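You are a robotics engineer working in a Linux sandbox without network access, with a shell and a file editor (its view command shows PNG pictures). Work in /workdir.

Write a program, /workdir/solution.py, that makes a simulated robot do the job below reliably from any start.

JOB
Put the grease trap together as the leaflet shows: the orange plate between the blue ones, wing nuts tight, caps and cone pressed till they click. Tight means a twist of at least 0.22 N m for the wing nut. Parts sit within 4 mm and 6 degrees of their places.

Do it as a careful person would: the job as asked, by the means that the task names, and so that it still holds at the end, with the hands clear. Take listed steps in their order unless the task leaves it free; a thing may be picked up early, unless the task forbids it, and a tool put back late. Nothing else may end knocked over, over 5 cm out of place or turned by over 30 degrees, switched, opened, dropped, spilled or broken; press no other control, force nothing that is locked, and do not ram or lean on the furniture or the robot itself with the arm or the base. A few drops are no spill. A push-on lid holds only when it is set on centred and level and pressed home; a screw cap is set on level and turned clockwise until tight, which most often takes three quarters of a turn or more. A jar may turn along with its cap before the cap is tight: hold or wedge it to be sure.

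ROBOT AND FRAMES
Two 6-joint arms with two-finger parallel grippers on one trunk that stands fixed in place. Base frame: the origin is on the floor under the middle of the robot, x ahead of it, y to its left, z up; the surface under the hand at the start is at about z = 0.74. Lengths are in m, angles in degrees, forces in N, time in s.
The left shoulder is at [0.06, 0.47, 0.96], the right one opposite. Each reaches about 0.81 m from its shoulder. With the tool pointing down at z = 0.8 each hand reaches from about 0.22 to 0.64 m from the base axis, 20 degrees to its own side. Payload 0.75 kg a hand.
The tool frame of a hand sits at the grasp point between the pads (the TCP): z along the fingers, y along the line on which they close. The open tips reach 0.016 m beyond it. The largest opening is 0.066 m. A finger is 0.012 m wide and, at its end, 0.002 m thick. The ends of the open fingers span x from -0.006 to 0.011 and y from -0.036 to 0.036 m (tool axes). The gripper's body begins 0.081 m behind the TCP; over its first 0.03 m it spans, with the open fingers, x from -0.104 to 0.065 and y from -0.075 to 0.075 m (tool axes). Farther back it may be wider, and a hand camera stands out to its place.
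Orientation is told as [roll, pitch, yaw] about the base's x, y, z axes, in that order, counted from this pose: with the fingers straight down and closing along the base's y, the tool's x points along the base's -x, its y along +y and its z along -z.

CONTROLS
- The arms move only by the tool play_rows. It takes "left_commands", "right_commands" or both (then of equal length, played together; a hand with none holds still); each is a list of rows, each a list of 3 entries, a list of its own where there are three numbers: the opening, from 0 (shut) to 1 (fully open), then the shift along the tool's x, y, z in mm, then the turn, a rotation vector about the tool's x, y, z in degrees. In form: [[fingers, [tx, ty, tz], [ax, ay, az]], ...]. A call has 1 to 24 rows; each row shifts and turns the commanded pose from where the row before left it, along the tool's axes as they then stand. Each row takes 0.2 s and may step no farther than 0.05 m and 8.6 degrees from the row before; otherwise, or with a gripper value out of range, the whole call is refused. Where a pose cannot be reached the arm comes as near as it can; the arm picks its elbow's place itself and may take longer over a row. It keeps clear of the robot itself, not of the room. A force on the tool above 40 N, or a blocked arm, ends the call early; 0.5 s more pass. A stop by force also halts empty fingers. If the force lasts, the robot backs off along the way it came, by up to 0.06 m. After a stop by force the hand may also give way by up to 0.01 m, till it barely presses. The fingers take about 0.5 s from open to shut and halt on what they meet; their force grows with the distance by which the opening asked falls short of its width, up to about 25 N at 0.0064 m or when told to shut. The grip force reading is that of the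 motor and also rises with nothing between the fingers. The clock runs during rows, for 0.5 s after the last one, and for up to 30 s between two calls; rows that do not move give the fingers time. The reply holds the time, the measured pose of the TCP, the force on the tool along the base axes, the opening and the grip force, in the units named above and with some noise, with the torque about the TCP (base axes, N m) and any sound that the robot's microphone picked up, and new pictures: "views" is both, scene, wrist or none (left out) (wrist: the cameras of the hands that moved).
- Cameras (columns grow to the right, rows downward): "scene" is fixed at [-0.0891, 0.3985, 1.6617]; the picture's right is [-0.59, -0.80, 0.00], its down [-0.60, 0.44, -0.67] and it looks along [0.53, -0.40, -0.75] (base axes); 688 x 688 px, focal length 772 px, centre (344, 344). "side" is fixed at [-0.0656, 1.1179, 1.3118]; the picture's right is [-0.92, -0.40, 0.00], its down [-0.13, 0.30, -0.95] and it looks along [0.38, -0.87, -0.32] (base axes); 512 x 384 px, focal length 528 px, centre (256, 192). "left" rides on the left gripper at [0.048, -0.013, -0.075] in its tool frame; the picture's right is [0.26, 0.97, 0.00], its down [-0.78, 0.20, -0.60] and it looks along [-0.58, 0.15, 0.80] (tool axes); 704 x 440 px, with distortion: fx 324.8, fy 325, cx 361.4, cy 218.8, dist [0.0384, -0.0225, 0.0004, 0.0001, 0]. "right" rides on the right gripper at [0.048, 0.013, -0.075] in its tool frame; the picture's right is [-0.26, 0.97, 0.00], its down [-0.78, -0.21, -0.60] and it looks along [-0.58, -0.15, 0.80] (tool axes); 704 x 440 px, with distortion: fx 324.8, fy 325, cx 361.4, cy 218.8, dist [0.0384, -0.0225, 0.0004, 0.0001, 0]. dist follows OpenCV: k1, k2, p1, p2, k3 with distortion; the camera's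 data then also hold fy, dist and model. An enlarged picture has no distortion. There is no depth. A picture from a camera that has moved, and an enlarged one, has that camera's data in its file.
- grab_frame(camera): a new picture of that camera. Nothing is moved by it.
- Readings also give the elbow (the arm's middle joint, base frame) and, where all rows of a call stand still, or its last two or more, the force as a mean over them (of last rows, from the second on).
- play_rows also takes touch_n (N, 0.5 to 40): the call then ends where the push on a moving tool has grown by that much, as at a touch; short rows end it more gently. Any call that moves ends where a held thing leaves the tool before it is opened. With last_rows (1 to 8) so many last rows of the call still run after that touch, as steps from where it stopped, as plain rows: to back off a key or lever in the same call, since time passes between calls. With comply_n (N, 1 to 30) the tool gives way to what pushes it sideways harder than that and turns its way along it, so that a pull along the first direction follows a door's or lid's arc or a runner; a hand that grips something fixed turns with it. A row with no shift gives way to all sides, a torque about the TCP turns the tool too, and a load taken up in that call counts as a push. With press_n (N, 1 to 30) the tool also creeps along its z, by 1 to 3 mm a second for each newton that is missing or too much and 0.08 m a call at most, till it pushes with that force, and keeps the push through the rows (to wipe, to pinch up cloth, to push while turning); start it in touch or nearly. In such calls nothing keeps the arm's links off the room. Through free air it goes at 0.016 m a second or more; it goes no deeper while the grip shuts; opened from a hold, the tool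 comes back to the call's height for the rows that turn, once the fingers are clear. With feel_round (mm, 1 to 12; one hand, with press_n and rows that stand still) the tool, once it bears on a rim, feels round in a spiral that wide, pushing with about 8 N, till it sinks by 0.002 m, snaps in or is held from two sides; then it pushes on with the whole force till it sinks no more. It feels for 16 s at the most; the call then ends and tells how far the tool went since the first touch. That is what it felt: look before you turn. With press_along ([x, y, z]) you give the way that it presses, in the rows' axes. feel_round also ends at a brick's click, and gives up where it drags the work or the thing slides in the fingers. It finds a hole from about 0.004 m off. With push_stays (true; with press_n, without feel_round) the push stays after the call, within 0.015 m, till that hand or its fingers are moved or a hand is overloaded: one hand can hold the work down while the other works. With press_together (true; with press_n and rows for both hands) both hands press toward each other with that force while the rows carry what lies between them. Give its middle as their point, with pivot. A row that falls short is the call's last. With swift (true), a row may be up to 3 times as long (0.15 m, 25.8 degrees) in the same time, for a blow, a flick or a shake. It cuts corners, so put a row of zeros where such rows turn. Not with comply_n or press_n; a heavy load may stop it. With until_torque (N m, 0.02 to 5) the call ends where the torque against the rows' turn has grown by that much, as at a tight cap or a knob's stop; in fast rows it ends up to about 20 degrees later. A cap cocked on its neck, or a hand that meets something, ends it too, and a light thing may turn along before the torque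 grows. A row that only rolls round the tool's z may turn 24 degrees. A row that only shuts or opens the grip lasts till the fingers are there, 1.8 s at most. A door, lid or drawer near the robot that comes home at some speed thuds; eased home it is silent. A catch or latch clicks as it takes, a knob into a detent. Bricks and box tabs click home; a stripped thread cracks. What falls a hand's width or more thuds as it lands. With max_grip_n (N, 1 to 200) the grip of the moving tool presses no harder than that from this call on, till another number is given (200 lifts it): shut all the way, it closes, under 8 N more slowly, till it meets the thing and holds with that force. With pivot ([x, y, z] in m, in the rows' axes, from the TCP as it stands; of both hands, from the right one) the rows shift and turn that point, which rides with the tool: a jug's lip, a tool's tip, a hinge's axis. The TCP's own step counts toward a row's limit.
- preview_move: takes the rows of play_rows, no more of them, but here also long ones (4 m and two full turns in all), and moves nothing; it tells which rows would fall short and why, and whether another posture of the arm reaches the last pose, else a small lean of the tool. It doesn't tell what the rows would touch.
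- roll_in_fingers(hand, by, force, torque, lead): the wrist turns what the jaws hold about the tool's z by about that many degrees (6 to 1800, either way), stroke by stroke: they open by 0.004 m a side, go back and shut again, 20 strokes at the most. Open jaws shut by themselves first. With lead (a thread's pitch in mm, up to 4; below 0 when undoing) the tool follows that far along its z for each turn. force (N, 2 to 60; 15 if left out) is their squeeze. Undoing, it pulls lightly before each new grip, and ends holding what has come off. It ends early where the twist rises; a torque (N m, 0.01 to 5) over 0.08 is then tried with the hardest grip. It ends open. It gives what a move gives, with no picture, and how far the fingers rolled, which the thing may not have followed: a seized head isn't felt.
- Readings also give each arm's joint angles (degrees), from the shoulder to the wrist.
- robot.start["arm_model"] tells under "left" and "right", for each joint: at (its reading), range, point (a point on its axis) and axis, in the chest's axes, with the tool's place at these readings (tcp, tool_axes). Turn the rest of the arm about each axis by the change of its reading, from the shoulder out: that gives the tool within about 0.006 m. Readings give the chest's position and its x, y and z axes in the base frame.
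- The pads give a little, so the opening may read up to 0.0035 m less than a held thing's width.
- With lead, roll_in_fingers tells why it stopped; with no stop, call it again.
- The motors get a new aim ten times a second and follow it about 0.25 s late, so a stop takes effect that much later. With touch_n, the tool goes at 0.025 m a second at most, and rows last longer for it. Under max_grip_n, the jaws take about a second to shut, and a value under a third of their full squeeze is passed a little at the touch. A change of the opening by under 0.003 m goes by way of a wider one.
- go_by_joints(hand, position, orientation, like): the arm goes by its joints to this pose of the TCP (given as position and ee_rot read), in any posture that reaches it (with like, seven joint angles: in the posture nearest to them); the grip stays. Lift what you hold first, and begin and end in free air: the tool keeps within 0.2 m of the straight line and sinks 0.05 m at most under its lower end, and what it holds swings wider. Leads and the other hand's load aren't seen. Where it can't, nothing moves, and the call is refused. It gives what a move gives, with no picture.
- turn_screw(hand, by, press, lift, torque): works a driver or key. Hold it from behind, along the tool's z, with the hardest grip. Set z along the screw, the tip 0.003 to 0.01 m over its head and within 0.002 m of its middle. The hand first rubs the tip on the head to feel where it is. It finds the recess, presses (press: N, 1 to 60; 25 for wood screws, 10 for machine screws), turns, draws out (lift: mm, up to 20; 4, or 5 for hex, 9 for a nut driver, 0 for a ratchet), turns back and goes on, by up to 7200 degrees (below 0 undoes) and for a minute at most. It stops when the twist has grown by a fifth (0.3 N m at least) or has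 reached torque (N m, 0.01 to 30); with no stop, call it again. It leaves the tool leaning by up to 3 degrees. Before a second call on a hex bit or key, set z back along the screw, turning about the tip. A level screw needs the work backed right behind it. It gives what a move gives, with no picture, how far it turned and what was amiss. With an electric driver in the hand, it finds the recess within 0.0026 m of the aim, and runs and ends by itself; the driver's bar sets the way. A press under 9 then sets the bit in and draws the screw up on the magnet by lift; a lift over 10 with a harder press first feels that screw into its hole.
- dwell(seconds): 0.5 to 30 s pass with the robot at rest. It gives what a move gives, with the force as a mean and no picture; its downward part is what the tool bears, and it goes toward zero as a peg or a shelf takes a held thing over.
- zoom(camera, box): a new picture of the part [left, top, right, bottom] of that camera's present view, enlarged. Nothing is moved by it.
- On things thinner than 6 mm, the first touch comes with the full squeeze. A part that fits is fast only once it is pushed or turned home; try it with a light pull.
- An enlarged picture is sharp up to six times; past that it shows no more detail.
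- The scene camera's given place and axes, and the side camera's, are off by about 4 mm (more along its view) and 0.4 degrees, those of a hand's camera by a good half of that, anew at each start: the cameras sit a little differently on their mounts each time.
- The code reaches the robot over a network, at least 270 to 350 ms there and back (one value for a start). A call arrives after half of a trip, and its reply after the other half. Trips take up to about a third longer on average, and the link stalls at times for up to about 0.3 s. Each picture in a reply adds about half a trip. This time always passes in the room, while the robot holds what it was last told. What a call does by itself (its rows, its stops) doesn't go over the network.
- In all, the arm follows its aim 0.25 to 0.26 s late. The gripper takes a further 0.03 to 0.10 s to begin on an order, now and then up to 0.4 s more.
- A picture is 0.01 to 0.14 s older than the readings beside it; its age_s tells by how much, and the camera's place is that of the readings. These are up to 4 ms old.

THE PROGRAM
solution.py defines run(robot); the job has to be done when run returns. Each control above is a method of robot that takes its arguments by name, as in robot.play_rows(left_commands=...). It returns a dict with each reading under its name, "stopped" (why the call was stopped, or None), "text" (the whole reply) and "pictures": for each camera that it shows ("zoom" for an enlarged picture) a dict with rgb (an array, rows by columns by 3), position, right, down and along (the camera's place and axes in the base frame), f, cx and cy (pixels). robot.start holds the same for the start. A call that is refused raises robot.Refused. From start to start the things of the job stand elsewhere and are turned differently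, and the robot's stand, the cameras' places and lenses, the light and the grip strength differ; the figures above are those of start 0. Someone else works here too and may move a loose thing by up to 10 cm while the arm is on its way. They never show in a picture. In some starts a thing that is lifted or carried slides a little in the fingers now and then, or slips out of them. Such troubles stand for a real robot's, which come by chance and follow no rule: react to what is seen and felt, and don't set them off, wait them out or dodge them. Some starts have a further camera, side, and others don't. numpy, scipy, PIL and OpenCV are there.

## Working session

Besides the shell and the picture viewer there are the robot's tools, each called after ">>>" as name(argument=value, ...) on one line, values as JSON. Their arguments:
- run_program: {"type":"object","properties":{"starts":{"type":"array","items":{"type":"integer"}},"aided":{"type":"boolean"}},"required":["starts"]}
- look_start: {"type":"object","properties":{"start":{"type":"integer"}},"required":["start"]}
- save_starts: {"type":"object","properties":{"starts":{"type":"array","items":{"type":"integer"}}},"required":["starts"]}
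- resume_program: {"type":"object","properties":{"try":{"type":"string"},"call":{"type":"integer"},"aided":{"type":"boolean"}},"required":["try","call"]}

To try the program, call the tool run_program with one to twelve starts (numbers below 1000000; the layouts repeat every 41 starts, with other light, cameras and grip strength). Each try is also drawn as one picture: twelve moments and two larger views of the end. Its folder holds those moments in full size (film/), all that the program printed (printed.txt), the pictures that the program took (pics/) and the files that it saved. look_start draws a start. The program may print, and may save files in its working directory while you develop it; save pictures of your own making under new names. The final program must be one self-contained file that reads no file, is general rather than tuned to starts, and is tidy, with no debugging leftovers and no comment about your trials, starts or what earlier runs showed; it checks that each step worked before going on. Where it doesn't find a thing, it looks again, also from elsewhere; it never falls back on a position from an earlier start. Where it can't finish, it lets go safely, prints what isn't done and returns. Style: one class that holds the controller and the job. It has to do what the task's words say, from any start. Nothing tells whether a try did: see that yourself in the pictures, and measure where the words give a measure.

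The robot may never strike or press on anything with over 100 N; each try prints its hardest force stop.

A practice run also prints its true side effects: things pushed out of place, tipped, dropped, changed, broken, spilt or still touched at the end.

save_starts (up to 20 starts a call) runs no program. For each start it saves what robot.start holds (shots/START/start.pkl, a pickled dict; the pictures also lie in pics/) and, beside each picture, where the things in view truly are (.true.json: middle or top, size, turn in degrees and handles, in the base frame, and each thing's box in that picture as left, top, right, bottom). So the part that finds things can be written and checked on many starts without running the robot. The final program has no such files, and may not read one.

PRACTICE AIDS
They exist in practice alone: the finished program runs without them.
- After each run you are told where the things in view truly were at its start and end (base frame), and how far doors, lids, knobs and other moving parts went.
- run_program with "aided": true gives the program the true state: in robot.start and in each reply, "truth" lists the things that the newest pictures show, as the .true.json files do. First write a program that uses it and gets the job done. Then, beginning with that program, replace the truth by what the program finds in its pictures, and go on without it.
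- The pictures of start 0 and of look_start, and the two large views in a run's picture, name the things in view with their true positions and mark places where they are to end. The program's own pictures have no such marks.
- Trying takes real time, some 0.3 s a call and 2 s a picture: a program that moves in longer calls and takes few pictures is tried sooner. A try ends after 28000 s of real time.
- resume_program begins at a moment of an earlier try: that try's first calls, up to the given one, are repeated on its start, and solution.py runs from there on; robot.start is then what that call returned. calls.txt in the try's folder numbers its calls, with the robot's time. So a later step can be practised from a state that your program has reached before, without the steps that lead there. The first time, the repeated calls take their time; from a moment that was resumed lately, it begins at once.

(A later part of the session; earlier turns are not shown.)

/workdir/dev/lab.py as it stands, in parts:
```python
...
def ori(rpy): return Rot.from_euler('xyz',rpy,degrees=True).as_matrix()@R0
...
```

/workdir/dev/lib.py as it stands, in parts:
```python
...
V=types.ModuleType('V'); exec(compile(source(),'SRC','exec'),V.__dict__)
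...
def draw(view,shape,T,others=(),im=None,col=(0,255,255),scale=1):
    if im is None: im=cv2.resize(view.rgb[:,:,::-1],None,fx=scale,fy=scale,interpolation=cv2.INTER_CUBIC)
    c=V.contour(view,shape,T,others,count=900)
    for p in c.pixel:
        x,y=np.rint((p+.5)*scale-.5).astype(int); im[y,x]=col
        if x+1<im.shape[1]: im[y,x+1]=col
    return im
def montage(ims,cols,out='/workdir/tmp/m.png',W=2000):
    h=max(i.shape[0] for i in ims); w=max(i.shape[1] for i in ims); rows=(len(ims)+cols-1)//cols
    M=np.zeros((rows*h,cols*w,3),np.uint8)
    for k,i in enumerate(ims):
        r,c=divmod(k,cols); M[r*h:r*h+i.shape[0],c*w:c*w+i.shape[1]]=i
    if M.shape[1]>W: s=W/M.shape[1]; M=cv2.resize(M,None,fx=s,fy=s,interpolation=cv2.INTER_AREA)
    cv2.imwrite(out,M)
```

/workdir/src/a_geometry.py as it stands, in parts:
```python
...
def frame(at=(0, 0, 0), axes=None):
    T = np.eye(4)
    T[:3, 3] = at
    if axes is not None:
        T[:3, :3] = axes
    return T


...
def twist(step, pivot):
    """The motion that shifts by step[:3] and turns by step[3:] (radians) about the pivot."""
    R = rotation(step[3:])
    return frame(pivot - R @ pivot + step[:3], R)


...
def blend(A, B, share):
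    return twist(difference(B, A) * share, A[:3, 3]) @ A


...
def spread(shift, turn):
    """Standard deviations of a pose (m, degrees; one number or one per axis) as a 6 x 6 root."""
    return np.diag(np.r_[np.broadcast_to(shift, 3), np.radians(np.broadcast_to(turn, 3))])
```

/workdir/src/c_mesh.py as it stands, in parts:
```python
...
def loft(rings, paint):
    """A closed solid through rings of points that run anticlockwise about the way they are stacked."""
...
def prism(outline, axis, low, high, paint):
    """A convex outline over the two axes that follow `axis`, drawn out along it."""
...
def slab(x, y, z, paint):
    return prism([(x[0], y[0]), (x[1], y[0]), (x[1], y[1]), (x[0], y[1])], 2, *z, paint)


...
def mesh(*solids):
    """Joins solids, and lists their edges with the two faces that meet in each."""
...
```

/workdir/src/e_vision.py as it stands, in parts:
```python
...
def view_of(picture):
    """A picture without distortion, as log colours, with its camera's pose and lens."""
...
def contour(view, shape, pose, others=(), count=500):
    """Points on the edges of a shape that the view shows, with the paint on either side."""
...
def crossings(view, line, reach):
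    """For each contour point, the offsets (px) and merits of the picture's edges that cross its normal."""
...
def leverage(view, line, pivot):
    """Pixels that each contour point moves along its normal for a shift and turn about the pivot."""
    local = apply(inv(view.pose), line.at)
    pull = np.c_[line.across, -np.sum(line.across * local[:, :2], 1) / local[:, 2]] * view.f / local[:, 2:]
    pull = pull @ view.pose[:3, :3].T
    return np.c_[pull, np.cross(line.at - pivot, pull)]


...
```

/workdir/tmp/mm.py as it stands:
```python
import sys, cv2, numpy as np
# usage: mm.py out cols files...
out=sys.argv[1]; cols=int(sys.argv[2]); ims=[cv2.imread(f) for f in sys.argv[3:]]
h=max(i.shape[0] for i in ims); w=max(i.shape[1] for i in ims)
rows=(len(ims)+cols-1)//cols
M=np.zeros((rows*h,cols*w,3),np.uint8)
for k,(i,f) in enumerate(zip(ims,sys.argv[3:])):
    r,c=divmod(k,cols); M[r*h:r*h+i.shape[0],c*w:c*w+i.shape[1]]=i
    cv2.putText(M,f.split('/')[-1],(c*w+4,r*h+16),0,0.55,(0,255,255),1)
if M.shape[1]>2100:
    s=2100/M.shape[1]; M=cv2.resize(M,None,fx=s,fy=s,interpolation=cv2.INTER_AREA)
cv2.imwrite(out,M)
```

>>> run_program(starts=[3,4,5,6,7,8], aided=true)

```text
start 3: the program ran to its end; ended at 32 s after 29 calls; force stops 0; side effects: none; picture: runs/011_start3/film.png
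truly, at the start (base frame, m): baffle plate middle [0.634, 0.302, 0.801], turned -127.0 degrees; weir plate middle [0.666, 0.347, 0.801], turned -127.0 degrees; baffle plate middle [0.601, 0.258, 0.801], turned -127.0 degrees; scrap basket middle [0.453, 0.256, 0.774], turned 12.0 degrees; standpipe middle [0.37, 0.131, 0.782], turned -153.0 degrees; trap lid middle [0.452, -0.433, 0.756], turned 29.0 degrees; pipe cap middle [0.364, -0.033, 0.748], turned 130.0 degrees; wing nut middle [0.404, 0.031, 0.752], turned 151.0 degrees; wing nut middle [0.299, -0.136, 0.752], turned -84.0 degrees; inlet cone middle [0.388, -0.166, 0.768], turned -168.0 degrees; vent cap middle [0.322, -0.196, 0.749], turned 84.0 degrees; grease trap tank middle [0.535, -0.05, 0.808], turned -90.0 degrees; slotted drying block middle [0.634, 0.302, 0.767], turned -127.0 degrees
truly, at the end (base frame, m): baffle plate middle [0.634, 0.302, 0.801], turned -127.0 degrees; weir plate middle [0.666, 0.347, 0.801], turned -127.0 degrees; baffle plate middle [0.601, 0.258, 0.801], turned -127.0 degrees; scrap basket middle [0.453, 0.256, 0.774], turned 12.0 degrees; standpipe middle [0.37, 0.131, 0.782], turned -153.0 degrees; trap lid middle [0.452, -0.433, 0.756], turned 29.0 degrees; pipe cap middle [0.364, -0.033, 0.748], turned 130.0 degrees; wing nut middle [0.404, 0.031, 0.752], turned 151.0 degrees; wing nut middle [0.299, -0.136, 0.752], turned -84.0 degrees; inlet cone middle [0.388, -0.166, 0.768], turned -168.0 degrees; vent cap middle [0.322, -0.196, 0.749], turned 84.0 degrees; slotted drying block middle [0.634, 0.302, 0.767], turned -127.0 degrees; grease trap tank middle [0.535, -0.05, 0.808], turned -90.0 degrees

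start 4: the program ran to its end; ended at 28 s after 29 calls; force stops 0; side effects: none; picture: runs/011_start4/film.png
truly, at the start (base frame, m): baffle plate middle [0.64, 0.284, 0.801], turned -61.0 degrees; weir plate middle [0.614, 0.333, 0.801], turned -61.0 degrees; baffle plate middle [0.666, 0.236, 0.801], turned -61.0 degrees; scrap basket middle [0.452, 0.21, 0.774], turned -17.0 degrees; standpipe middle [0.331, 0.138, 0.782], turned 7.0 degrees; trap lid middle [0.51, -0.42, 0.756], turned -34.0 degrees; pipe cap middle [0.391, 0.004, 0.748], turned 118.0 degrees; wing nut middle [0.302, 0.027, 0.752], turned -101.0 degrees; wing nut middle [0.307, -0.108, 0.752], turned -43.0 degrees; inlet cone middle [0.409, -0.148, 0.768], turned 83.0 degrees; vent cap middle [0.339, -0.173, 0.749], turned -94.0 degrees; grease trap tank middle [0.535, -0.05, 0.808], turned -90.0 degrees
truly, at the end (base frame, m): baffle plate middle [0.64, 0.284, 0.801], turned -61.0 degrees; weir plate middle [0.614, 0.333, 0.801], turned -61.0 degrees; baffle plate middle [0.666, 0.236, 0.801], turned -61.0 degrees; scrap basket middle [0.452, 0.21, 0.774], turned -17.0 degrees; standpipe middle [0.331, 0.138, 0.782], turned 7.0 degrees; trap lid middle [0.51, -0.42, 0.756], turned -34.0 degrees; pipe cap middle [0.391, 0.004, 0.748], turned 118.0 degrees; wing nut middle [0.302, 0.027, 0.752], turned -101.0 degrees; wing nut middle [0.307, -0.108, 0.752], turned -43.0 degrees; inlet cone middle [0.409, -0.148, 0.768], turned 83.0 degrees; vent cap middle [0.339, -0.173, 0.749], turned -94.0 degrees; slotted drying block middle [0.64, 0.284, 0.767], turned -61.0 degrees; grease trap tank middle [0.535, -0.05, 0.808], turned -90.0 degrees

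start 5: the program ran to its end; ended at 31 s after 29 calls; force stops 0; side effects: none; picture: runs/011_start5/film.png
truly, at the start (base frame, m): baffle plate middle [0.546, 0.302, 0.801], turned -52.0 degrees; weir plate middle [0.512, 0.345, 0.801], turned -52.0 degrees; baffle plate middle [0.579, 0.258, 0.801], turned -52.0 degrees; scrap basket middle [0.328, 0.226, 0.774], turned 41.0 degrees; standpipe middle [0.371, 0.04, 0.782], turned -15.0 degrees; trap lid middle [0.45, -0.44, 0.756], turned 2.0 degrees; pipe cap middle [0.411, -0.036, 0.748], turned 86.0 degrees; wing nut middle [0.311, -0.034, 0.752], turned -74.0 degrees; wing nut middle [0.294, -0.15, 0.752], turned -72.0 degrees; inlet cone middle [0.39, -0.17, 0.768], turned 83.0 degrees; vent cap middle [0.401, -0.265, 0.749], turned 10.0 degrees; grease trap tank middle [0.535, -0.05, 0.808], turned -90.0 degrees; slotted drying block middle [0.546, 0.302, 0.767], turned -52.0 degrees
truly, at the end (base frame, m): baffle plate middle [0.546, 0.302, 0.801], turned -52.0 degrees; weir plate middle [0.512, 0.345, 0.801], turned -52.0 degrees; baffle plate middle [0.579, 0.258, 0.801], turned -52.0 degrees; scrap basket middle [0.328, 0.226, 0.774], turned 41.0 degrees; standpipe middle [0.371, 0.04, 0.782], turned -15.0 degrees; trap lid middle [0.45, -0.44, 0.756], turned 2.0 degrees; pipe cap middle [0.411, -0.036, 0.748], turned 86.0 degrees; wing nut middle [0.311, -0.034, 0.752], turned -74.0 degrees; wing nut middle [0.294, -0.15, 0.752], turned -72.0 degrees; inlet cone middle [0.39, -0.17, 0.768], turned 83.0 degrees; vent cap middle [0.401, -0.265, 0.749], turned 10.0 degrees; slotted drying block middle [0.546, 0.302, 0.767], turned -52.0 degrees; grease trap tank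 middle [0.535, -0.05, 0.808], turned -90.0 degrees

start 6: the program ran to its end; ended at 28 s after 29 calls; force stops 0; side effects: none; picture: runs/011_start6/film.png
truly, at the start (base frame, m): baffle plate middle [0.629, 0.271, 0.801], turned -109.0 degrees; weir plate middle [0.647, 0.323, 0.801], turned -109.0 degrees; baffle plate middle [0.611, 0.22, 0.801], turned -109.0 degrees; scrap basket middle [0.416, 0.144, 0.774], turned 176.0 degrees; standpipe middle [0.399, -0.236, 0.782], turned 67.0 degrees; trap lid middle [0.576, -0.453, 0.756], turned -175.0 degrees; pipe cap middle [0.501, -0.068, 0.748], turned -119.0 degrees; wing nut middle [0.42, -0.048, 0.752], turned -119.0 degrees; wing nut middle [0.407, -0.176, 0.752], turned 16.0 degrees; inlet cone middle [0.48, -0.152, 0.768], turned 97.0 degrees; vent cap middle [0.591, -0.264, 0.749], turned 78.0 degrees; grease trap tank middle [0.635, -0.05, 0.808], turned -90.0 degrees
truly, at the end (base frame, m): baffle plate middle [0.629, 0.271, 0.801], turned -109.0 degrees; weir plate middle [0.647, 0.323, 0.801], turned -109.0 degrees; baffle plate middle [0.611, 0.22, 0.801], turned -109.0 degrees; scrap basket middle [0.416, 0.144, 0.774], turned 176.0 degrees; standpipe middle [0.399, -0.236, 0.782], turned 67.0 degrees; trap lid middle [0.576, -0.453, 0.756], turned -175.0 degrees; pipe cap middle [0.501, -0.068, 0.748], turned -119.0 degrees; wing nut middle [0.42, -0.048, 0.752], turned -119.0 degrees; wing nut middle [0.407, -0.176, 0.752], turned 16.0 degrees; inlet cone middle [0.48, -0.152, 0.768], turned 97.0 degrees; vent cap middle [0.591, -0.264, 0.749], turned 78.0 degrees; slotted drying block middle [0.629, 0.271, 0.767], turned -109.0 degrees

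start 7: the program ran to its end; ended at 29 s after 29 calls; force stops 0; side effects: none; picture: runs/011_start7/film.png
truly, at the start (base frame, m): baffle plate middle [0.649, 0.159, 0.801], turned -113.0 degrees; weir plate middle [0.671, 0.21, 0.801], turned -113.0 degrees; baffle plate middle [0.628, 0.109, 0.801], turned -113.0 degrees; scrap basket middle [0.414, 0.136, 0.774], turned -68.0 degrees; standpipe middle [0.314, -0.321, 0.782], turned 70.0 degrees; trap lid middle [0.47, -0.544, 0.756], turned 23.0 degrees; pipe cap middle [0.396, -0.099, 0.748], turned 114.0 degrees; wing nut middle [0.327, -0.07, 0.752], turned -107.0 degrees; wing nut middle [0.308, -0.214, 0.752], turned -28.0 degrees; inlet cone middle [0.415, -0.279, 0.768], turned 89.0 degrees; vent cap middle [0.386, -0.366, 0.749], turned 70.0 degrees; grease trap tank middle [0.535, -0.15, 0.808], turned -90.0 degrees
truly, at the end (base frame, m): baffle plate middle [0.649, 0.159, 0.801], turned -113.0 degrees; weir plate middle [0.671, 0.21, 0.801], turned -113.0 degrees; baffle plate middle [0.628, 0.109, 0.801], turned -113.0 degrees; scrap basket middle [0.414, 0.136, 0.774], turned -68.0 degrees; standpipe middle [0.314, -0.321, 0.782], turned 70.0 degrees; trap lid middle [0.47, -0.544, 0.756], turned 23.0 degrees; pipe cap middle [0.396, -0.099, 0.748], turned 114.0 degrees; wing nut middle [0.327, -0.07, 0.752], turned -107.0 degrees; wing nut middle [0.308, -0.214, 0.752], turned -28.0 degrees; inlet cone middle [0.415, -0.279, 0.768], turned 89.0 degrees; vent cap middle [0.386, -0.366, 0.749], turned 70.0 degrees; grease trap tank middle [0.535, -0.15, 0.808], turned -90.0 degrees; slotted drying block middle [0.649, 0.159, 0.767], turned -113.0 degrees

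start 8: the program ran to its end; ended at 31 s after 29 calls; force stops 0; side effects: none; picture: runs/011_start8/film.png
truly, at the start (base frame, m): baffle plate middle [0.587, 0.217, 0.801], turned -96.0 degrees; weir plate middle [0.593, 0.272, 0.801], turned -96.0 degrees; baffle plate middle [0.582, 0.163, 0.801], turned -96.0 degrees; scrap basket middle [0.447, 0.005, 0.774], turned 29.0 degrees; standpipe middle [0.429, 0.159, 0.782], turned 149.0 degrees; trap lid middle [0.555, -0.473, 0.756], turned -161.0 degrees; pipe cap middle [0.516, -0.127, 0.748], turned 84.0 degrees; wing nut middle [0.419, -0.146, 0.752], turned 39.0 degrees; wing nut middle [0.427, -0.209, 0.752], turned -52.0 degrees; inlet cone middle [0.498, -0.195, 0.768], turned -90.0 degrees; vent cap middle [0.445, -0.27, 0.749], turned 111.0 degrees; grease trap tank middle [0.635, -0.1, 0.808], turned -90.0 degrees; slotted drying block middle [0.587, 0.217, 0.767], turned -96.0 degrees
truly, at the end (base frame, m): baffle plate middle [0.587, 0.217, 0.801], turned -96.0 degrees; weir plate middle [0.593, 0.272, 0.801], turned -96.0 degrees; baffle plate middle [0.582, 0.163, 0.801], turned -96.0 degrees; scrap basket middle [0.447, 0.005, 0.774], turned 29.0 degrees; standpipe middle [0.429, 0.159, 0.782], turned 149.0 degrees; trap lid middle [0.555, -0.473, 0.756], turned -161.0 degrees; pipe cap middle [0.516, -0.127, 0.748], turned 84.0 degrees; wing nut middle [0.419, -0.146, 0.752], turned 39.0 degrees; wing nut middle [0.427, -0.209, 0.752], turned -52.0 degrees; inlet cone middle [0.498, -0.195, 0.768], turned -90.0 degrees; vent cap middle [0.445, -0.27, 0.749], turned 111.0 degrees; slotted drying block middle [0.587, 0.217, 0.767], turned -96.0 degrees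; grease trap tank middle [0.635, -0.1, 0.808], turned -90.0 degrees
```

```bash
cd /workdir; ls runs/011_start3/pics | tr '\n' ' '; python tmp/mm.py tmp/m.png 2 runs/011_start3/pics/0{19,20,22,23,25,26,28,29}_zoom.png; cat runs/011_start3/pics/019_zoom.json
```

```text
000_left.json 000_left.png 000_right.json 000_right.png 000_scene.json 000_scene.png 000_side.json 000_side.png 004_scene.json 004_scene.png 005_zoom.json 005_zoom.png 006_zoom.json 006_zoom.png 007_zoom.json 007_zoom.png 008_zoom.json 008_zoom.png 009_zoom.json 009_zoom.png 010_zoom.json 010_zoom.png 011_zoom.json 011_zoom.png 012_zoom.json 012_zoom.png 013_zoom.json 013_zoom.png 015_zoom.json 015_zoom.png 016_zoom.json 016_zoom.png 017_zoom.json 017_zoom.png 022_zoom.json 022_zoom.png 023_zoom.json 023_zoom.png 025_zoom.json 025_zoom.png 026_zoom.json 026_zoom.png 029_zoom.json 029_zoom.png 030_zoom.json 030_zoom.png 032_zoom.json 032_zoom.png 033_zoom.json 033_zoom.png [ WARN:0@0.011] global loadsave.cpp:275 findDecoder imread_('runs/011_start3/pics/019_zoom.png'): can't open/read file: check file path/integrity
[ WARN:0@0.011] global loadsave.cpp:275 findDecoder imread_('runs/011_start3/pics/020_zoom.png'): can't open/read file: check file path/integrity
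[ WARN:0@0.060] global loadsave.cpp:275 findDecoder imread_('runs/011_start3/pics/028_zoom.png'): can't open/read file: check file path/integrity
Traceback (most recent call last):
  File "/workdir/tmp/mm.py", line 4, in <module>
    h=max(i.shape[0] for i in ims); w=max(i.shape[1] for i in ims)
  File "/workdir/tmp/mm.py", line 4, in <genexpr>
    h=max(i.shape[0] for i in ims); w=max(i.shape[1] for i in ims)
          ^^^^^^^
AttributeError: 'NoneType' object has no attribute 'shape'
cat: runs/011_start3/pics/019_zoom.json: No such file or directory
```

View /workdir/tmp/m.png

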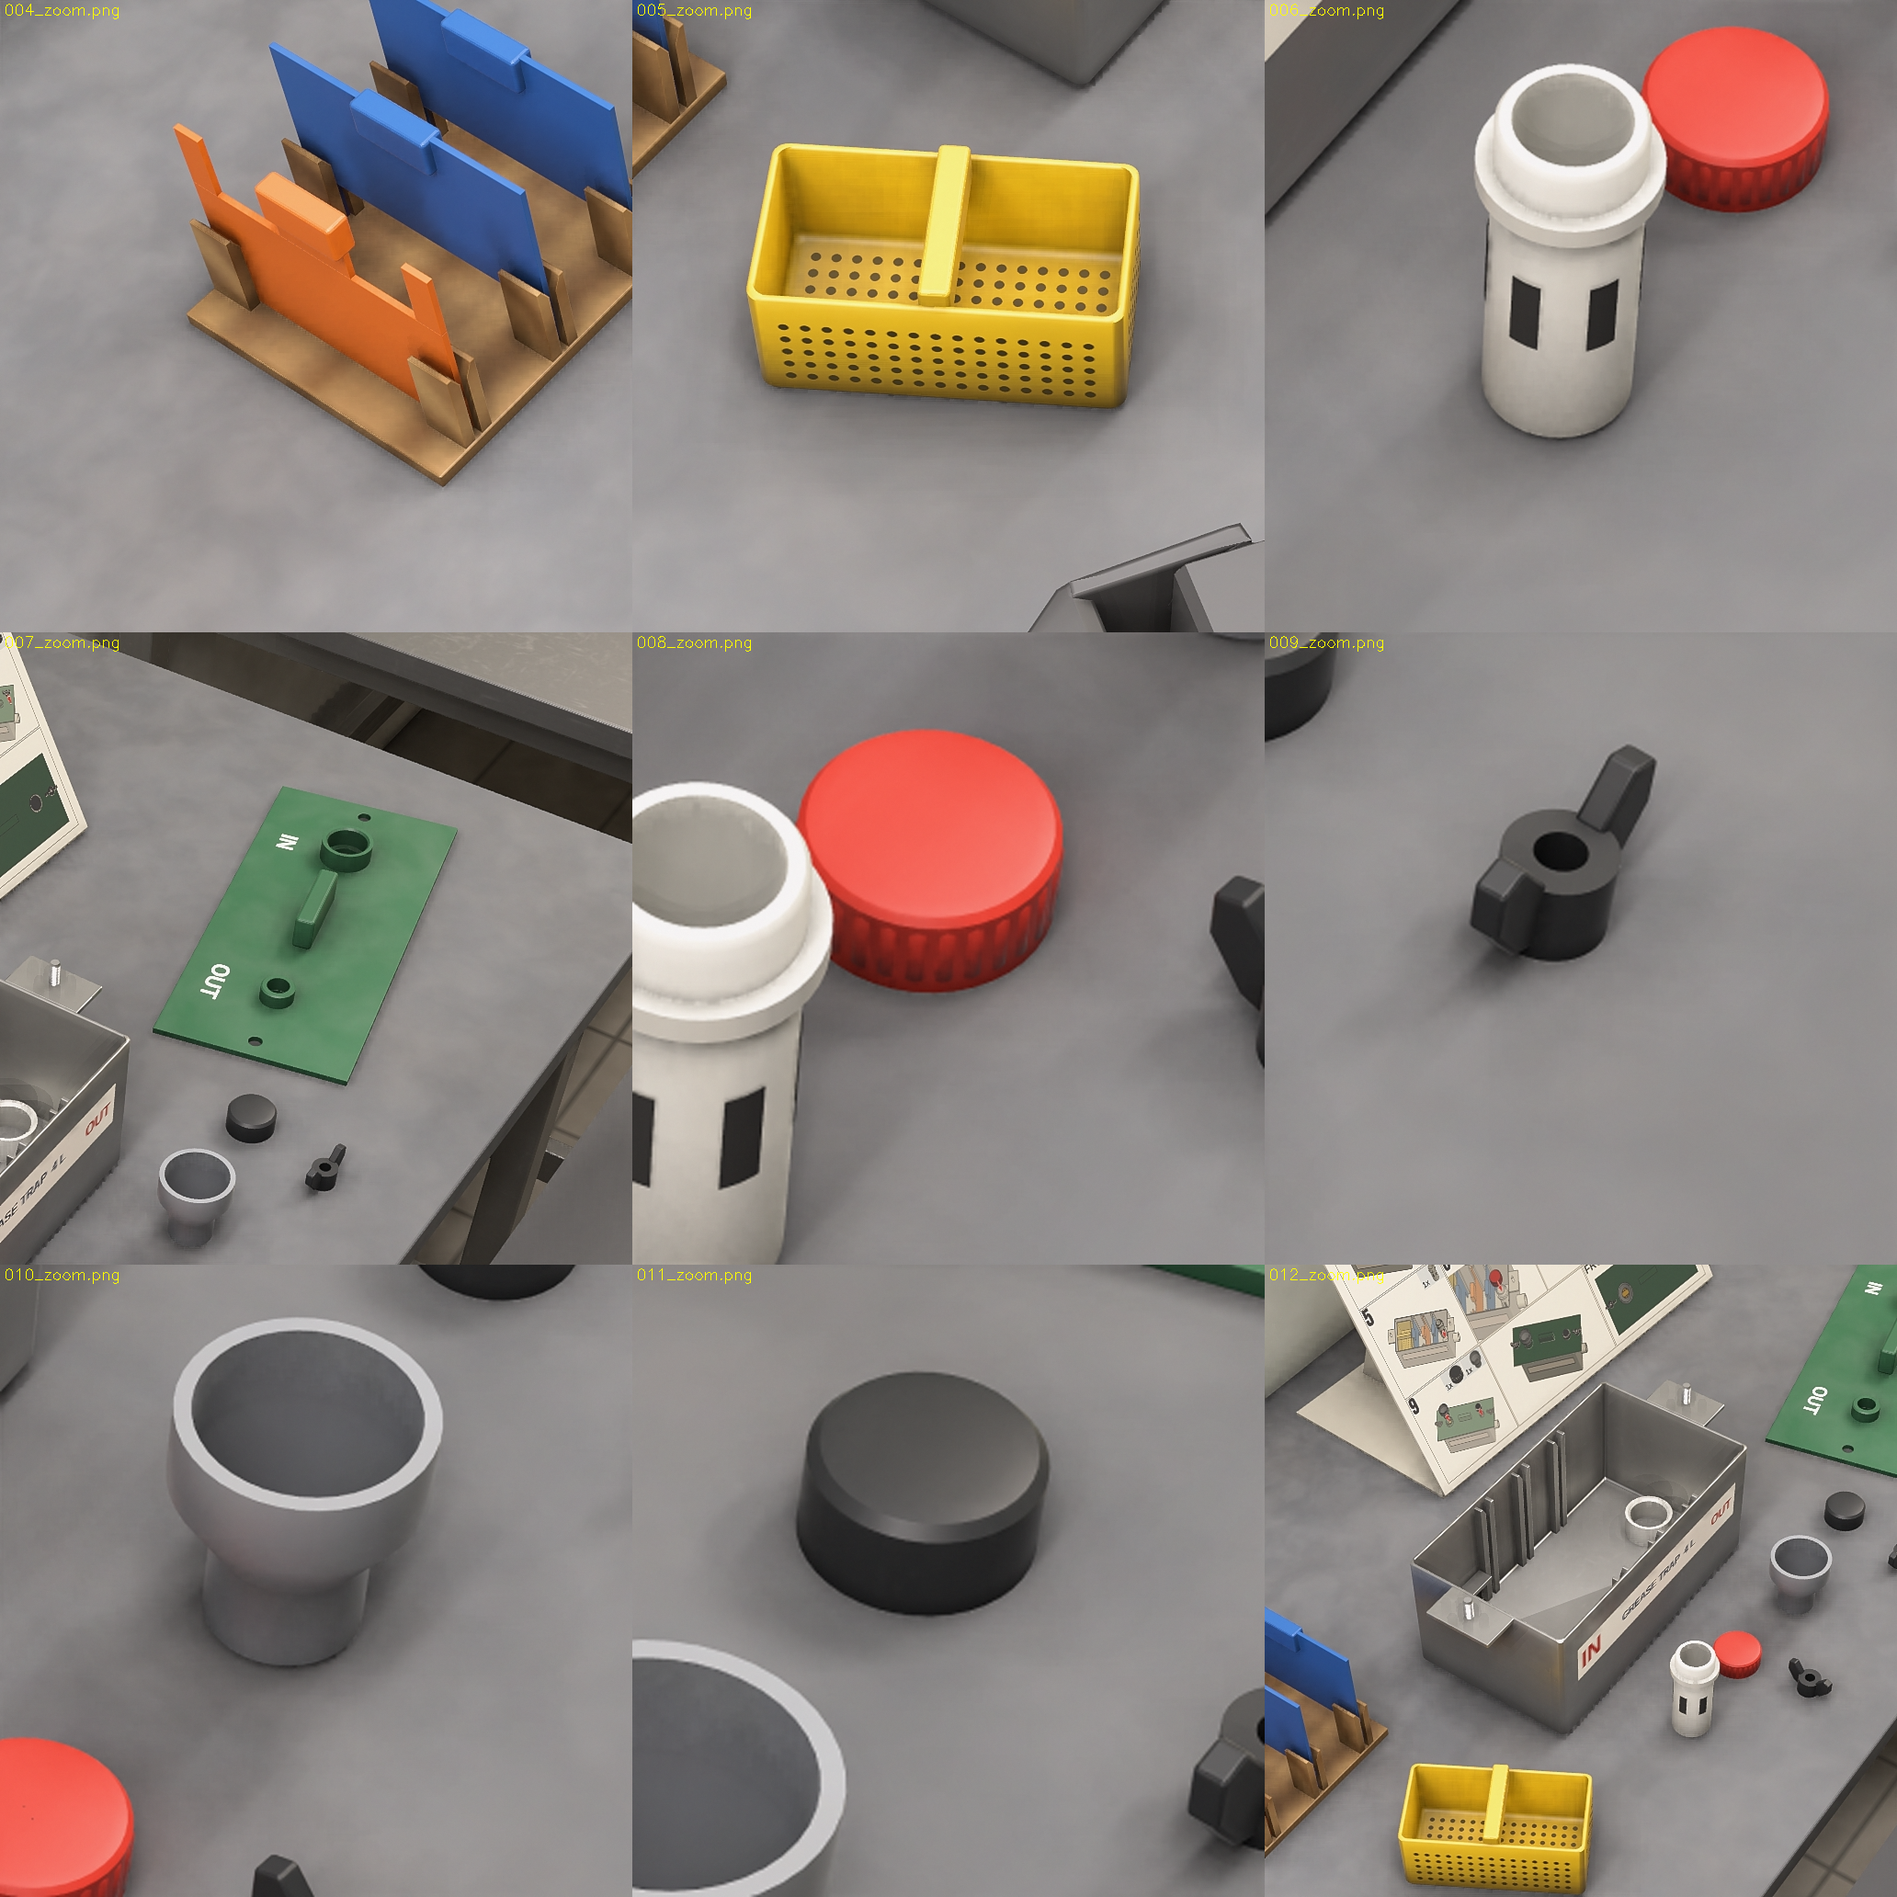

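```bash
cd /workdir; python tmp/mm.py tmp/m.png 2 runs/011_start3/pics/0{22,23,26,29,32,33}_zoom.png && cat runs/011_start3/pics/022_zoom.json && head -40 runs/011_start3/calls.txt | cut -c1-110
```

```text
{"position": [0.2472, 0.339, 1.0244], "right": [-0.2547, 0.967, -0.0064], "down": [0.7757, 0.2082, 0.5957], "along": [0.5774, 0.1468, -0.8032], "f": 325.5, "cx": 362.3, "cy": 219.8, "age_s": 0.039}1 3.8 s play_rows
2 7.9 s play_rows
3 8.3 s grab_frame
4 8.8 s zoom
5 9.4 s zoom
6 9.9 s zoom
7 10.5 s zoom
8 11.0 s zoom
9 11.6 s zoom
10 12.2 s zoom
11 12.7 s zoom
12 13.3 s zoom
13 13.8 s zoom
14 14.4 s zoom
15 14.9 s zoom
16 18.2 s play_rows
17 21.2 s play_rows
18 22.7 s play_rows
19 23.1 s zoom
20 23.6 s zoom
21 25.4 s play_rows
22 25.8 s zoom
23 26.4 s zoom
24 28.2 s play_rows
25 28.6 s zoom
26 29.1 s zoom
27 31.0 s play_rows
28 31.4 s zoom
29 31.9 s zoom
```

View /workdir/tmp/m.png

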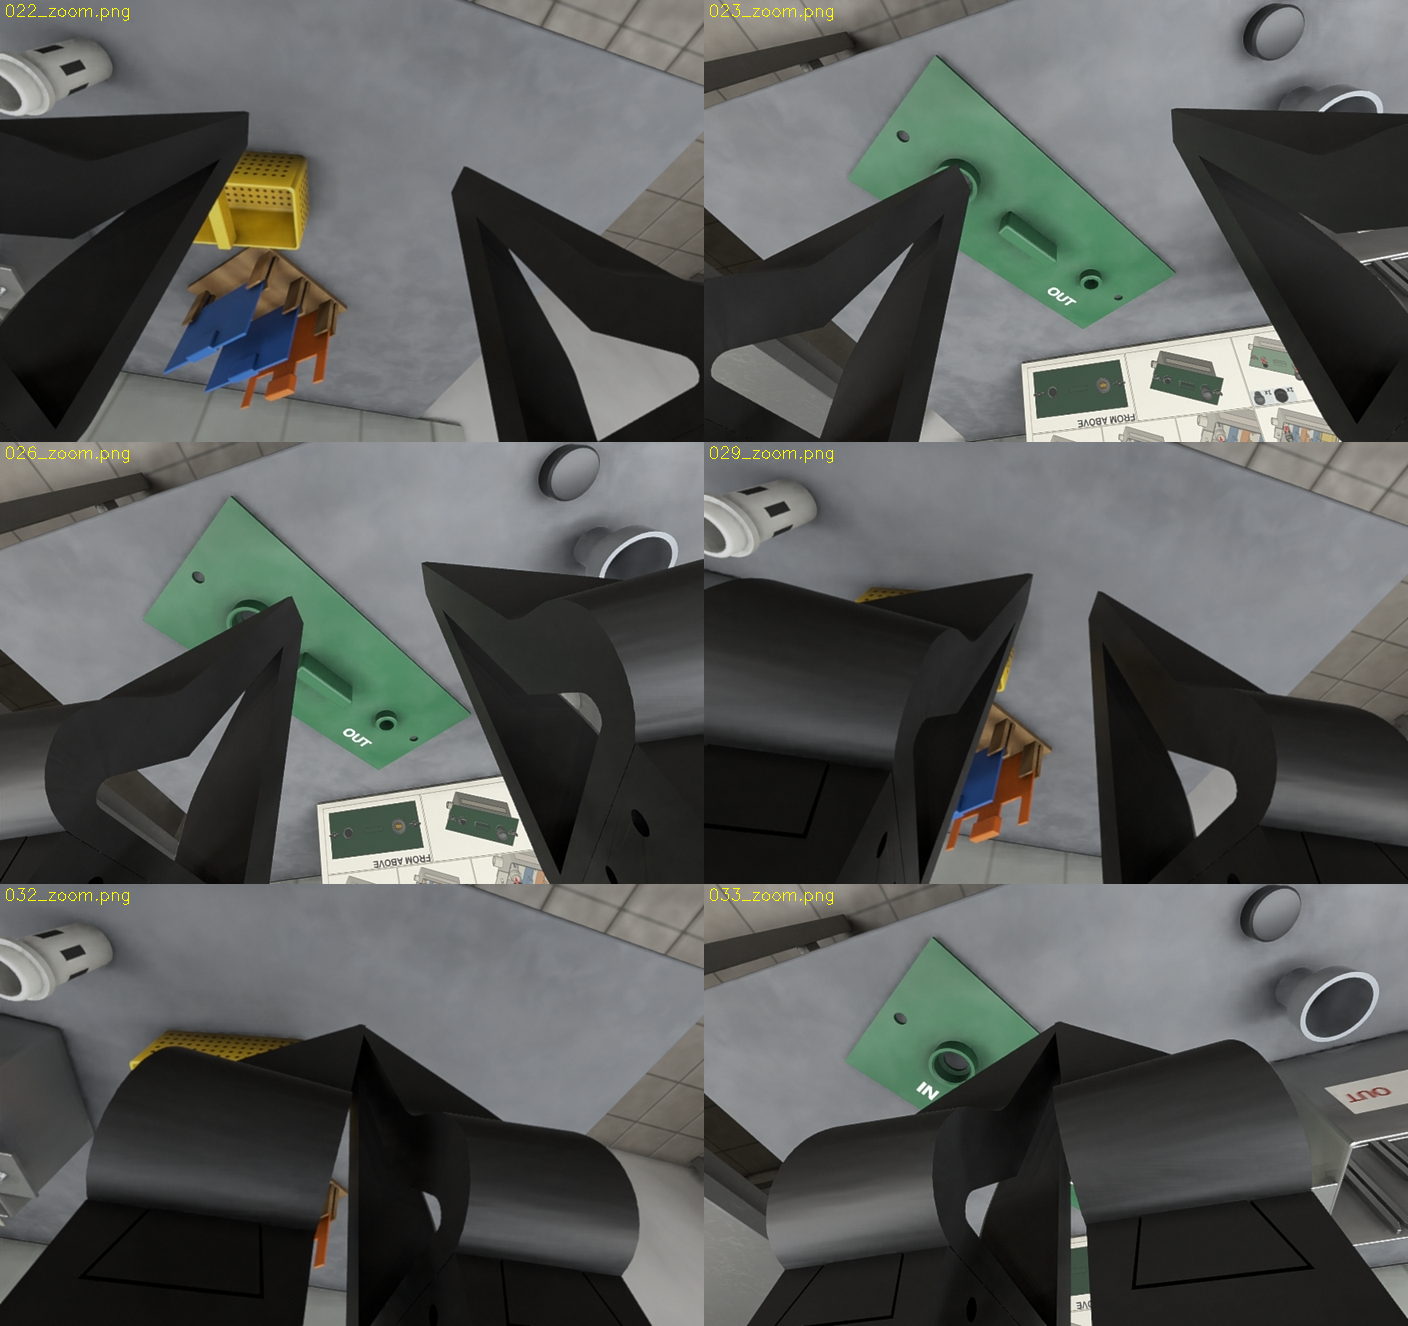

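```bash
cd /workdir; cat > tmp/t5.py <<'EOF'
import sys; sys.path.insert(0,'/workdir/dev')
from lib import *
from lab import ori
log=pickle.load(open('runs/011_start3/log.pkl','rb'))
F=[(k['camera'],last[k['camera']+'_opening'],V.view_of(r['pictures']['zoom']),last) for n,tag,k,r,c,last in log if tag=='finger']
def cam(i):
    h,o,v,l=F[i]; tool=V.frame(l[h+'_position'],ori(l[h+'_ee_rot'])); return V.inv(tool)@v.pose,o,v
for i in range(8): M,o,v=cam(i); print(F[i][0],o,M[:3,3]*1000,M[:3,2])
def ray(i,px,sg=1):
    M,o,v=cam(i); d=M[:3,:3]@np.r_[(np.array(px)-v.centre)/v.f,1]; p=M[:3,3]*1000
    d=d*[1,sg,1]; p=p*[1,sg,1]-[0,o*500,0]; return p,d/np.linalg.norm(d)
def tri(*R):
    A=sum(np.eye(3)-np.outer(d,d) for p,d in R); b=sum((np.eye(3)-np.outer(d,d))@p for p,d in R); return np.linalg.solve(A,b)
def line(*L):
    N=[np.cross(a[1],b[1]) for a,b in L]; c=[n@a[0] for n,(a,b) in zip(N,L)]; N=np.array(N)
    return [np.r_[np.linalg.lstsq(N[:,:2],c-N[:,2]*z,rcond=None)[0],z] for z in(16,0,-30,-60)]
print('tip+',tri(ray(0,(465,167)),ray(4,(395,149)),ray(0,(247,111),-1),ray(4,(328,131),-1)))
print('tip-',tri(ray(0,(452,192)),ray(4,(385,178)),ray(0,(247,143),-1),ray(4,(324,164),-1)))
print('inner',line((ray(0,(452,192)),ray(0,(500,440))),(ray(4,(385,178)),ray(4,(396,440))),(ray(0,(247,143),-1),ray(0,(75,440),-1))))
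print('upper',line((ray(0,(467,167)),ray(0,(670,274))),(ray(4,(397,149)),ray(4,(552,250))),(ray(0,(245,111),-1),ray(0,(0,114),-1)),(ray(4,(326,131),-1),ray(4,(150,158),-1))))
print('cyl in',tri(ray(6,(470,286)),ray(4,(574,323)),ray(4,(195,260),-1)), tri(ray(6,(425,229)),ray(4,(520,246)),ray(4,(245,187),-1),ray(6,(350,206),-1)))
print('cyl out',tri(ray(6,(580,250)),ray(6,(165,163),-1),ray(4,(45,136),-1)),tri(ray(6,(620,392)),ray(6,(88,315),-1)), tri(ray(6,(458,375)),ray(6,(310,345),-1)))
EOF
python tmp/t5.py
```

```text
left 0.0658 [ 48.48 -12.11 -74.72] [-0.58  0.15  0.8 ]
right 0.0661 [ 48.61  13.7  -73.98] [-0.58 -0.15  0.8 ]
left 0.0399 [ 49.01 -12.01 -74.83] [-0.58  0.15  0.8 ]
right 0.0399 [ 48.48  14.33 -73.83] [-0.58 -0.15  0.8 ]
left 0.02 [ 48.95 -11.81 -75.  ] [-0.58  0.15  0.8 ]
right 0.0198 [ 48.42  13.93 -73.6 ] [-0.58 -0.15  0.8 ]
left 0.0002 [ 48.89 -12.16 -74.75] [-0.58  0.15  0.8 ]
right 0.0 [ 48.22  13.66 -73.68] [-0.58 -0.15  0.8 ]
tip+ [ 8.27  2.09 23.71]
tip- [-1.65  1.31 21.9 ]
inner [array([-3.81,  2.14, 16.  ]), array([-9.24,  3.56,  0.  ]), array([-19.43,   6.22, -30.  ]), array([-29.61,   8.89, -60.  ])]
upper [array([ 9.21,  7.85, 16.  ]), array([12.43, 14.88,  0.  ]), array([ 18.45,  28.07, -30.  ]), array([ 24.47,  41.25, -60.  ])]
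cyl in [ 23.23  10.41 -50.27] [ 24.18   7.6  -38.83]
cyl out [ 23.64  32.81 -36.11] [ 15.21  31.84 -54.02] [ 14.48   9.1  -53.86]
```

```bash
cd /workdir; cat > tmp/t6.py <<'EOF'
import sys; sys.path.insert(0,'/workdir/dev')
from lib import *
from lab import ori
P=dict(zt=16,a0=-5.5,b0=5.5,y0=0,t0=2,a1=-29,b1=24,y1=7,t1=33,u1=30,cx=14,cz=-48,cr=12,c0=8,c1=32,bx=15)
def finger(p,sg):
    p=V.Record(**p); a=np.radians(np.arange(-30,151,30))
    s=[V.loft([[(p.a1,p.y1,-60),(p.b1,p.y1,-60),(p.b1,p.t1,-60),(p.a1,p.u1,-60)],[(p.a0,p.y0,p.zt),(p.b0,p.y0,p.zt),(p.b0,p.t0,p.zt),(p.a0,p.t0,p.zt)]],V.BLACK),
       V.prism(np.r_[np.c_[p.cz+p.cr*np.sin(a),p.cx+p.cr*np.cos(a)]],1,p.c0,p.c1,V.BLACK),
       V.slab((-30,p.bx),(p.c0,p.c1),(-74,p.cz),V.BLACK)]
    if sg<0: s=[(q*[1,-1,1],f[:,::-1],c) for q,f,c in s]
    m=V.mesh(*s); m.sharp[:]=False; return m
G=[]
for st in range(3,9):
    log=pickle.load(open(f'runs/011_start{st}/log.pkl','rb'))
    for h in('left','right'):
        g=[]
        for n,tag,k,r,c,l in log:
            if tag=='finger' and k['camera']==h:
                v=V.view_of(r['pictures']['zoom']); v.pose=V.inv(V.frame(l[h+'_position'],ori(l[h+'_ee_rot'])))@v.pose; g.append((v,l[h+'_opening']))
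        T=V.blend(V.blend(g[0][0].pose,g[1][0].pose,.5),V.blend(g[2][0].pose,g[3][0].pose,.5),.5)
        for v,o in g: v.pose=T
        G.append(g)
piv=np.array([.048,0,-.075]); root=V.spread(.003,.25)
free=[k for k in P]; Z=np.zeros((len(G),6)); P0=dict(P)
for it,(reach,blurs) in enumerate([(40,[20,14,10]),(30,[12,8,6]),(20,[6,4,3]),(10,[3,2,1.5]),(8,[2,1.5,1.2]),(8,[1.5,1.2])]):
    S={sg:finger(P,sg) for sg in(1,-1)}; D={sg:[(finger({**P,k:P[k]+.01},sg).points-S[sg].points)/.01 for k in free] for sg in S}
    J=[];O=[];M=[]
    for gi,g in enumerate(G):
        B=V.twist(root@Z[gi],piv)
        for v,o in g:
            for sg in S:
                T=B@V.frame([0,sg*o/2,0]); c=V.contour(v,S[sg],T,[(S[-sg],B@V.frame([0,-sg*o/2,0]))],count=100)
                keep=c.paint[0]!=c.paint[1]
                lev=V.leverage(v,c,piv); j=np.zeros((len(lev),len(free)+6*len(G)))
                j[:,:len(free)]=np.stack([np.sum(lev[:,:3]*(d[c.ends[:,0]]*(1-c.share[:,None])+d[c.ends[:,1]]*c.share[:,None]),1) for d in D[sg]],1)*3
                j[:,len(free)+6*gi:len(free)+6*gi+6]=lev@root
                off,mer=V.crossings(v,c,reach); J.append(j[keep]);O.append(off[keep]);M.append(mer[keep])
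    J,O,M=map(np.vstack,(J,O,M)); x0=np.r_[[(P[k]-P0[k])/3 for k in free],Z.ravel()]; dx=np.zeros(len(x0)); r=np.arange(len(J))
    for b in blurs:
        miss=O-(J@dx)[:,None]; vote=M*np.exp(-.5*(miss/b/1.3)**2); k=vote.argmax(1); w=vote[r,k]/b**2/4
        dx+=np.linalg.solve(J.T*w@J+np.eye(len(dx)),J.T@(w*miss[r,k])-(x0+dx))
    for k,d in zip(free,dx): P[k]+=3*d
    Z+=dx[len(free):].reshape(-1,6); print(vote.max(1).mean().round(2),{k:round(float(v),1) for k,v in P.items()})
print((Z@root)*[1000,1000,1000,57,57,57])
ims=[]
for gi in(0,5):
    B=V.twist(root@Z[gi],piv)
    for v,o in (G[gi][0],G[gi][2],G[gi][3]):
        im=None
        for sg in S: im=draw(v,S[sg],B@V.frame([0,sg*o/2,0]),[(S[-sg],B@V.frame([0,-sg*o/2,0]))],im)
        ims.append(im)
montage(ims,3)
EOF
python tmp/t6.py
```

```text
0.87 {'zt': 17.4, 'a0': -3.1, 'b0': 7.8, 'y0': 0.8, 't0': 2.9, 'a1': -27.7, 'b1': 25.1, 'y1': 7.0, 't1': 31.4, 'u1': 29.9, 'cx': 12.3, 'cz': -46.2, 'cr': 12.9, 'c0': 6.1, 'c1': 30.8, 'bx': 13.9}
0.87 {'zt': 15.4, 'a0': -2.1, 'b0': 7.5, 'y0': -0.2, 't0': 1.8, 'a1': -28.8, 'b1': 23.6, 'y1': 7.0, 't1': 32.5, 'u1': 29.8, 'cx': 13.2, 'cz': -47.6, 'cr': 11.7, 'c0': 6.5, 'c1': 29.0, 'bx': 15.2}
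0.84 {'zt': 15.5, 'a0': -2.6, 'b0': 7.0, 'y0': -0.2, 't0': 1.3, 'a1': -29.0, 'b1': 22.8, 'y1': 6.9, 't1': 32.8, 'u1': 31.4, 'cx': 13.5, 'cz': -48.3, 'cr': 11.2, 'c0': 6.7, 'c1': 28.1, 'bx': 16.8}
0.77 {'zt': 15.4, 'a0': -3.5, 'b0': 6.3, 'y0': -0.1, 't0': 1.1, 'a1': -29.6, 'b1': 22.0, 'y1': 6.9, 't1': 32.8, 'u1': 32.6, 'cx': 14.0, 'cz': -49.2, 'cr': 10.5, 'c0': 7.0, 'c1': 27.2, 'bx': 17.8}
0.74 {'zt': 15.5, 'a0': -3.7, 'b0': 6.2, 'y0': 0.0, 't0': 0.9, 'a1': -29.8, 'b1': 21.9, 'y1': 7.0, 't1': 33.0, 'u1': 31.6, 'cx': 14.8, 'cz': -49.6, 'cr': 10.0, 'c0': 7.2, 'c1': 26.9, 'bx': 18.8}
0.74 {'zt': 15.5, 'a0': -3.5, 'b0': 6.4, 'y0': 0.0, 't0': 0.8, 'a1': -29.8, 'b1': 22.1, 'y1': 7.1, 't1': 33.0, 'u1': 31.8, 'cx': 15.3, 'cz': -49.9, 'cr': 9.8, 'c0': 7.4, 'c1': 26.7, 'bx': 19.3}
[[ 4.86 -2.03  0.96 -0.03 -0.    0.  ]
 [ 5.31  1.97  2.73  0.04  0.18 -0.01]
 [ 1.74  0.63  0.98  0.02  0.    0.21]
 [-0.2   1.19 -0.95  0.12  0.06 -0.05]
 [-0.98  0.26  5.25 -0.2   0.08  0.04]
 [ 2.51 -1.32  2.28 -0.11  0.07 -0.17]
 [ 3.71 -3.98 -1.13  0.11 -0.02  0.19]
 [ 0.88  0.8   2.82 -0.04  0.05  0.08]
 [ 3.24 -0.79  0.83 -0.1  -0.04  0.44]
 [ 2.16 -2.49 -2.36  0.25 -0.07 -0.  ]
 [ 3.37 -0.24  0.69  0.04 -0.09  0.03]
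 [ 1.73  1.26  1.23 -0.08  0.04 -0.26]]
```

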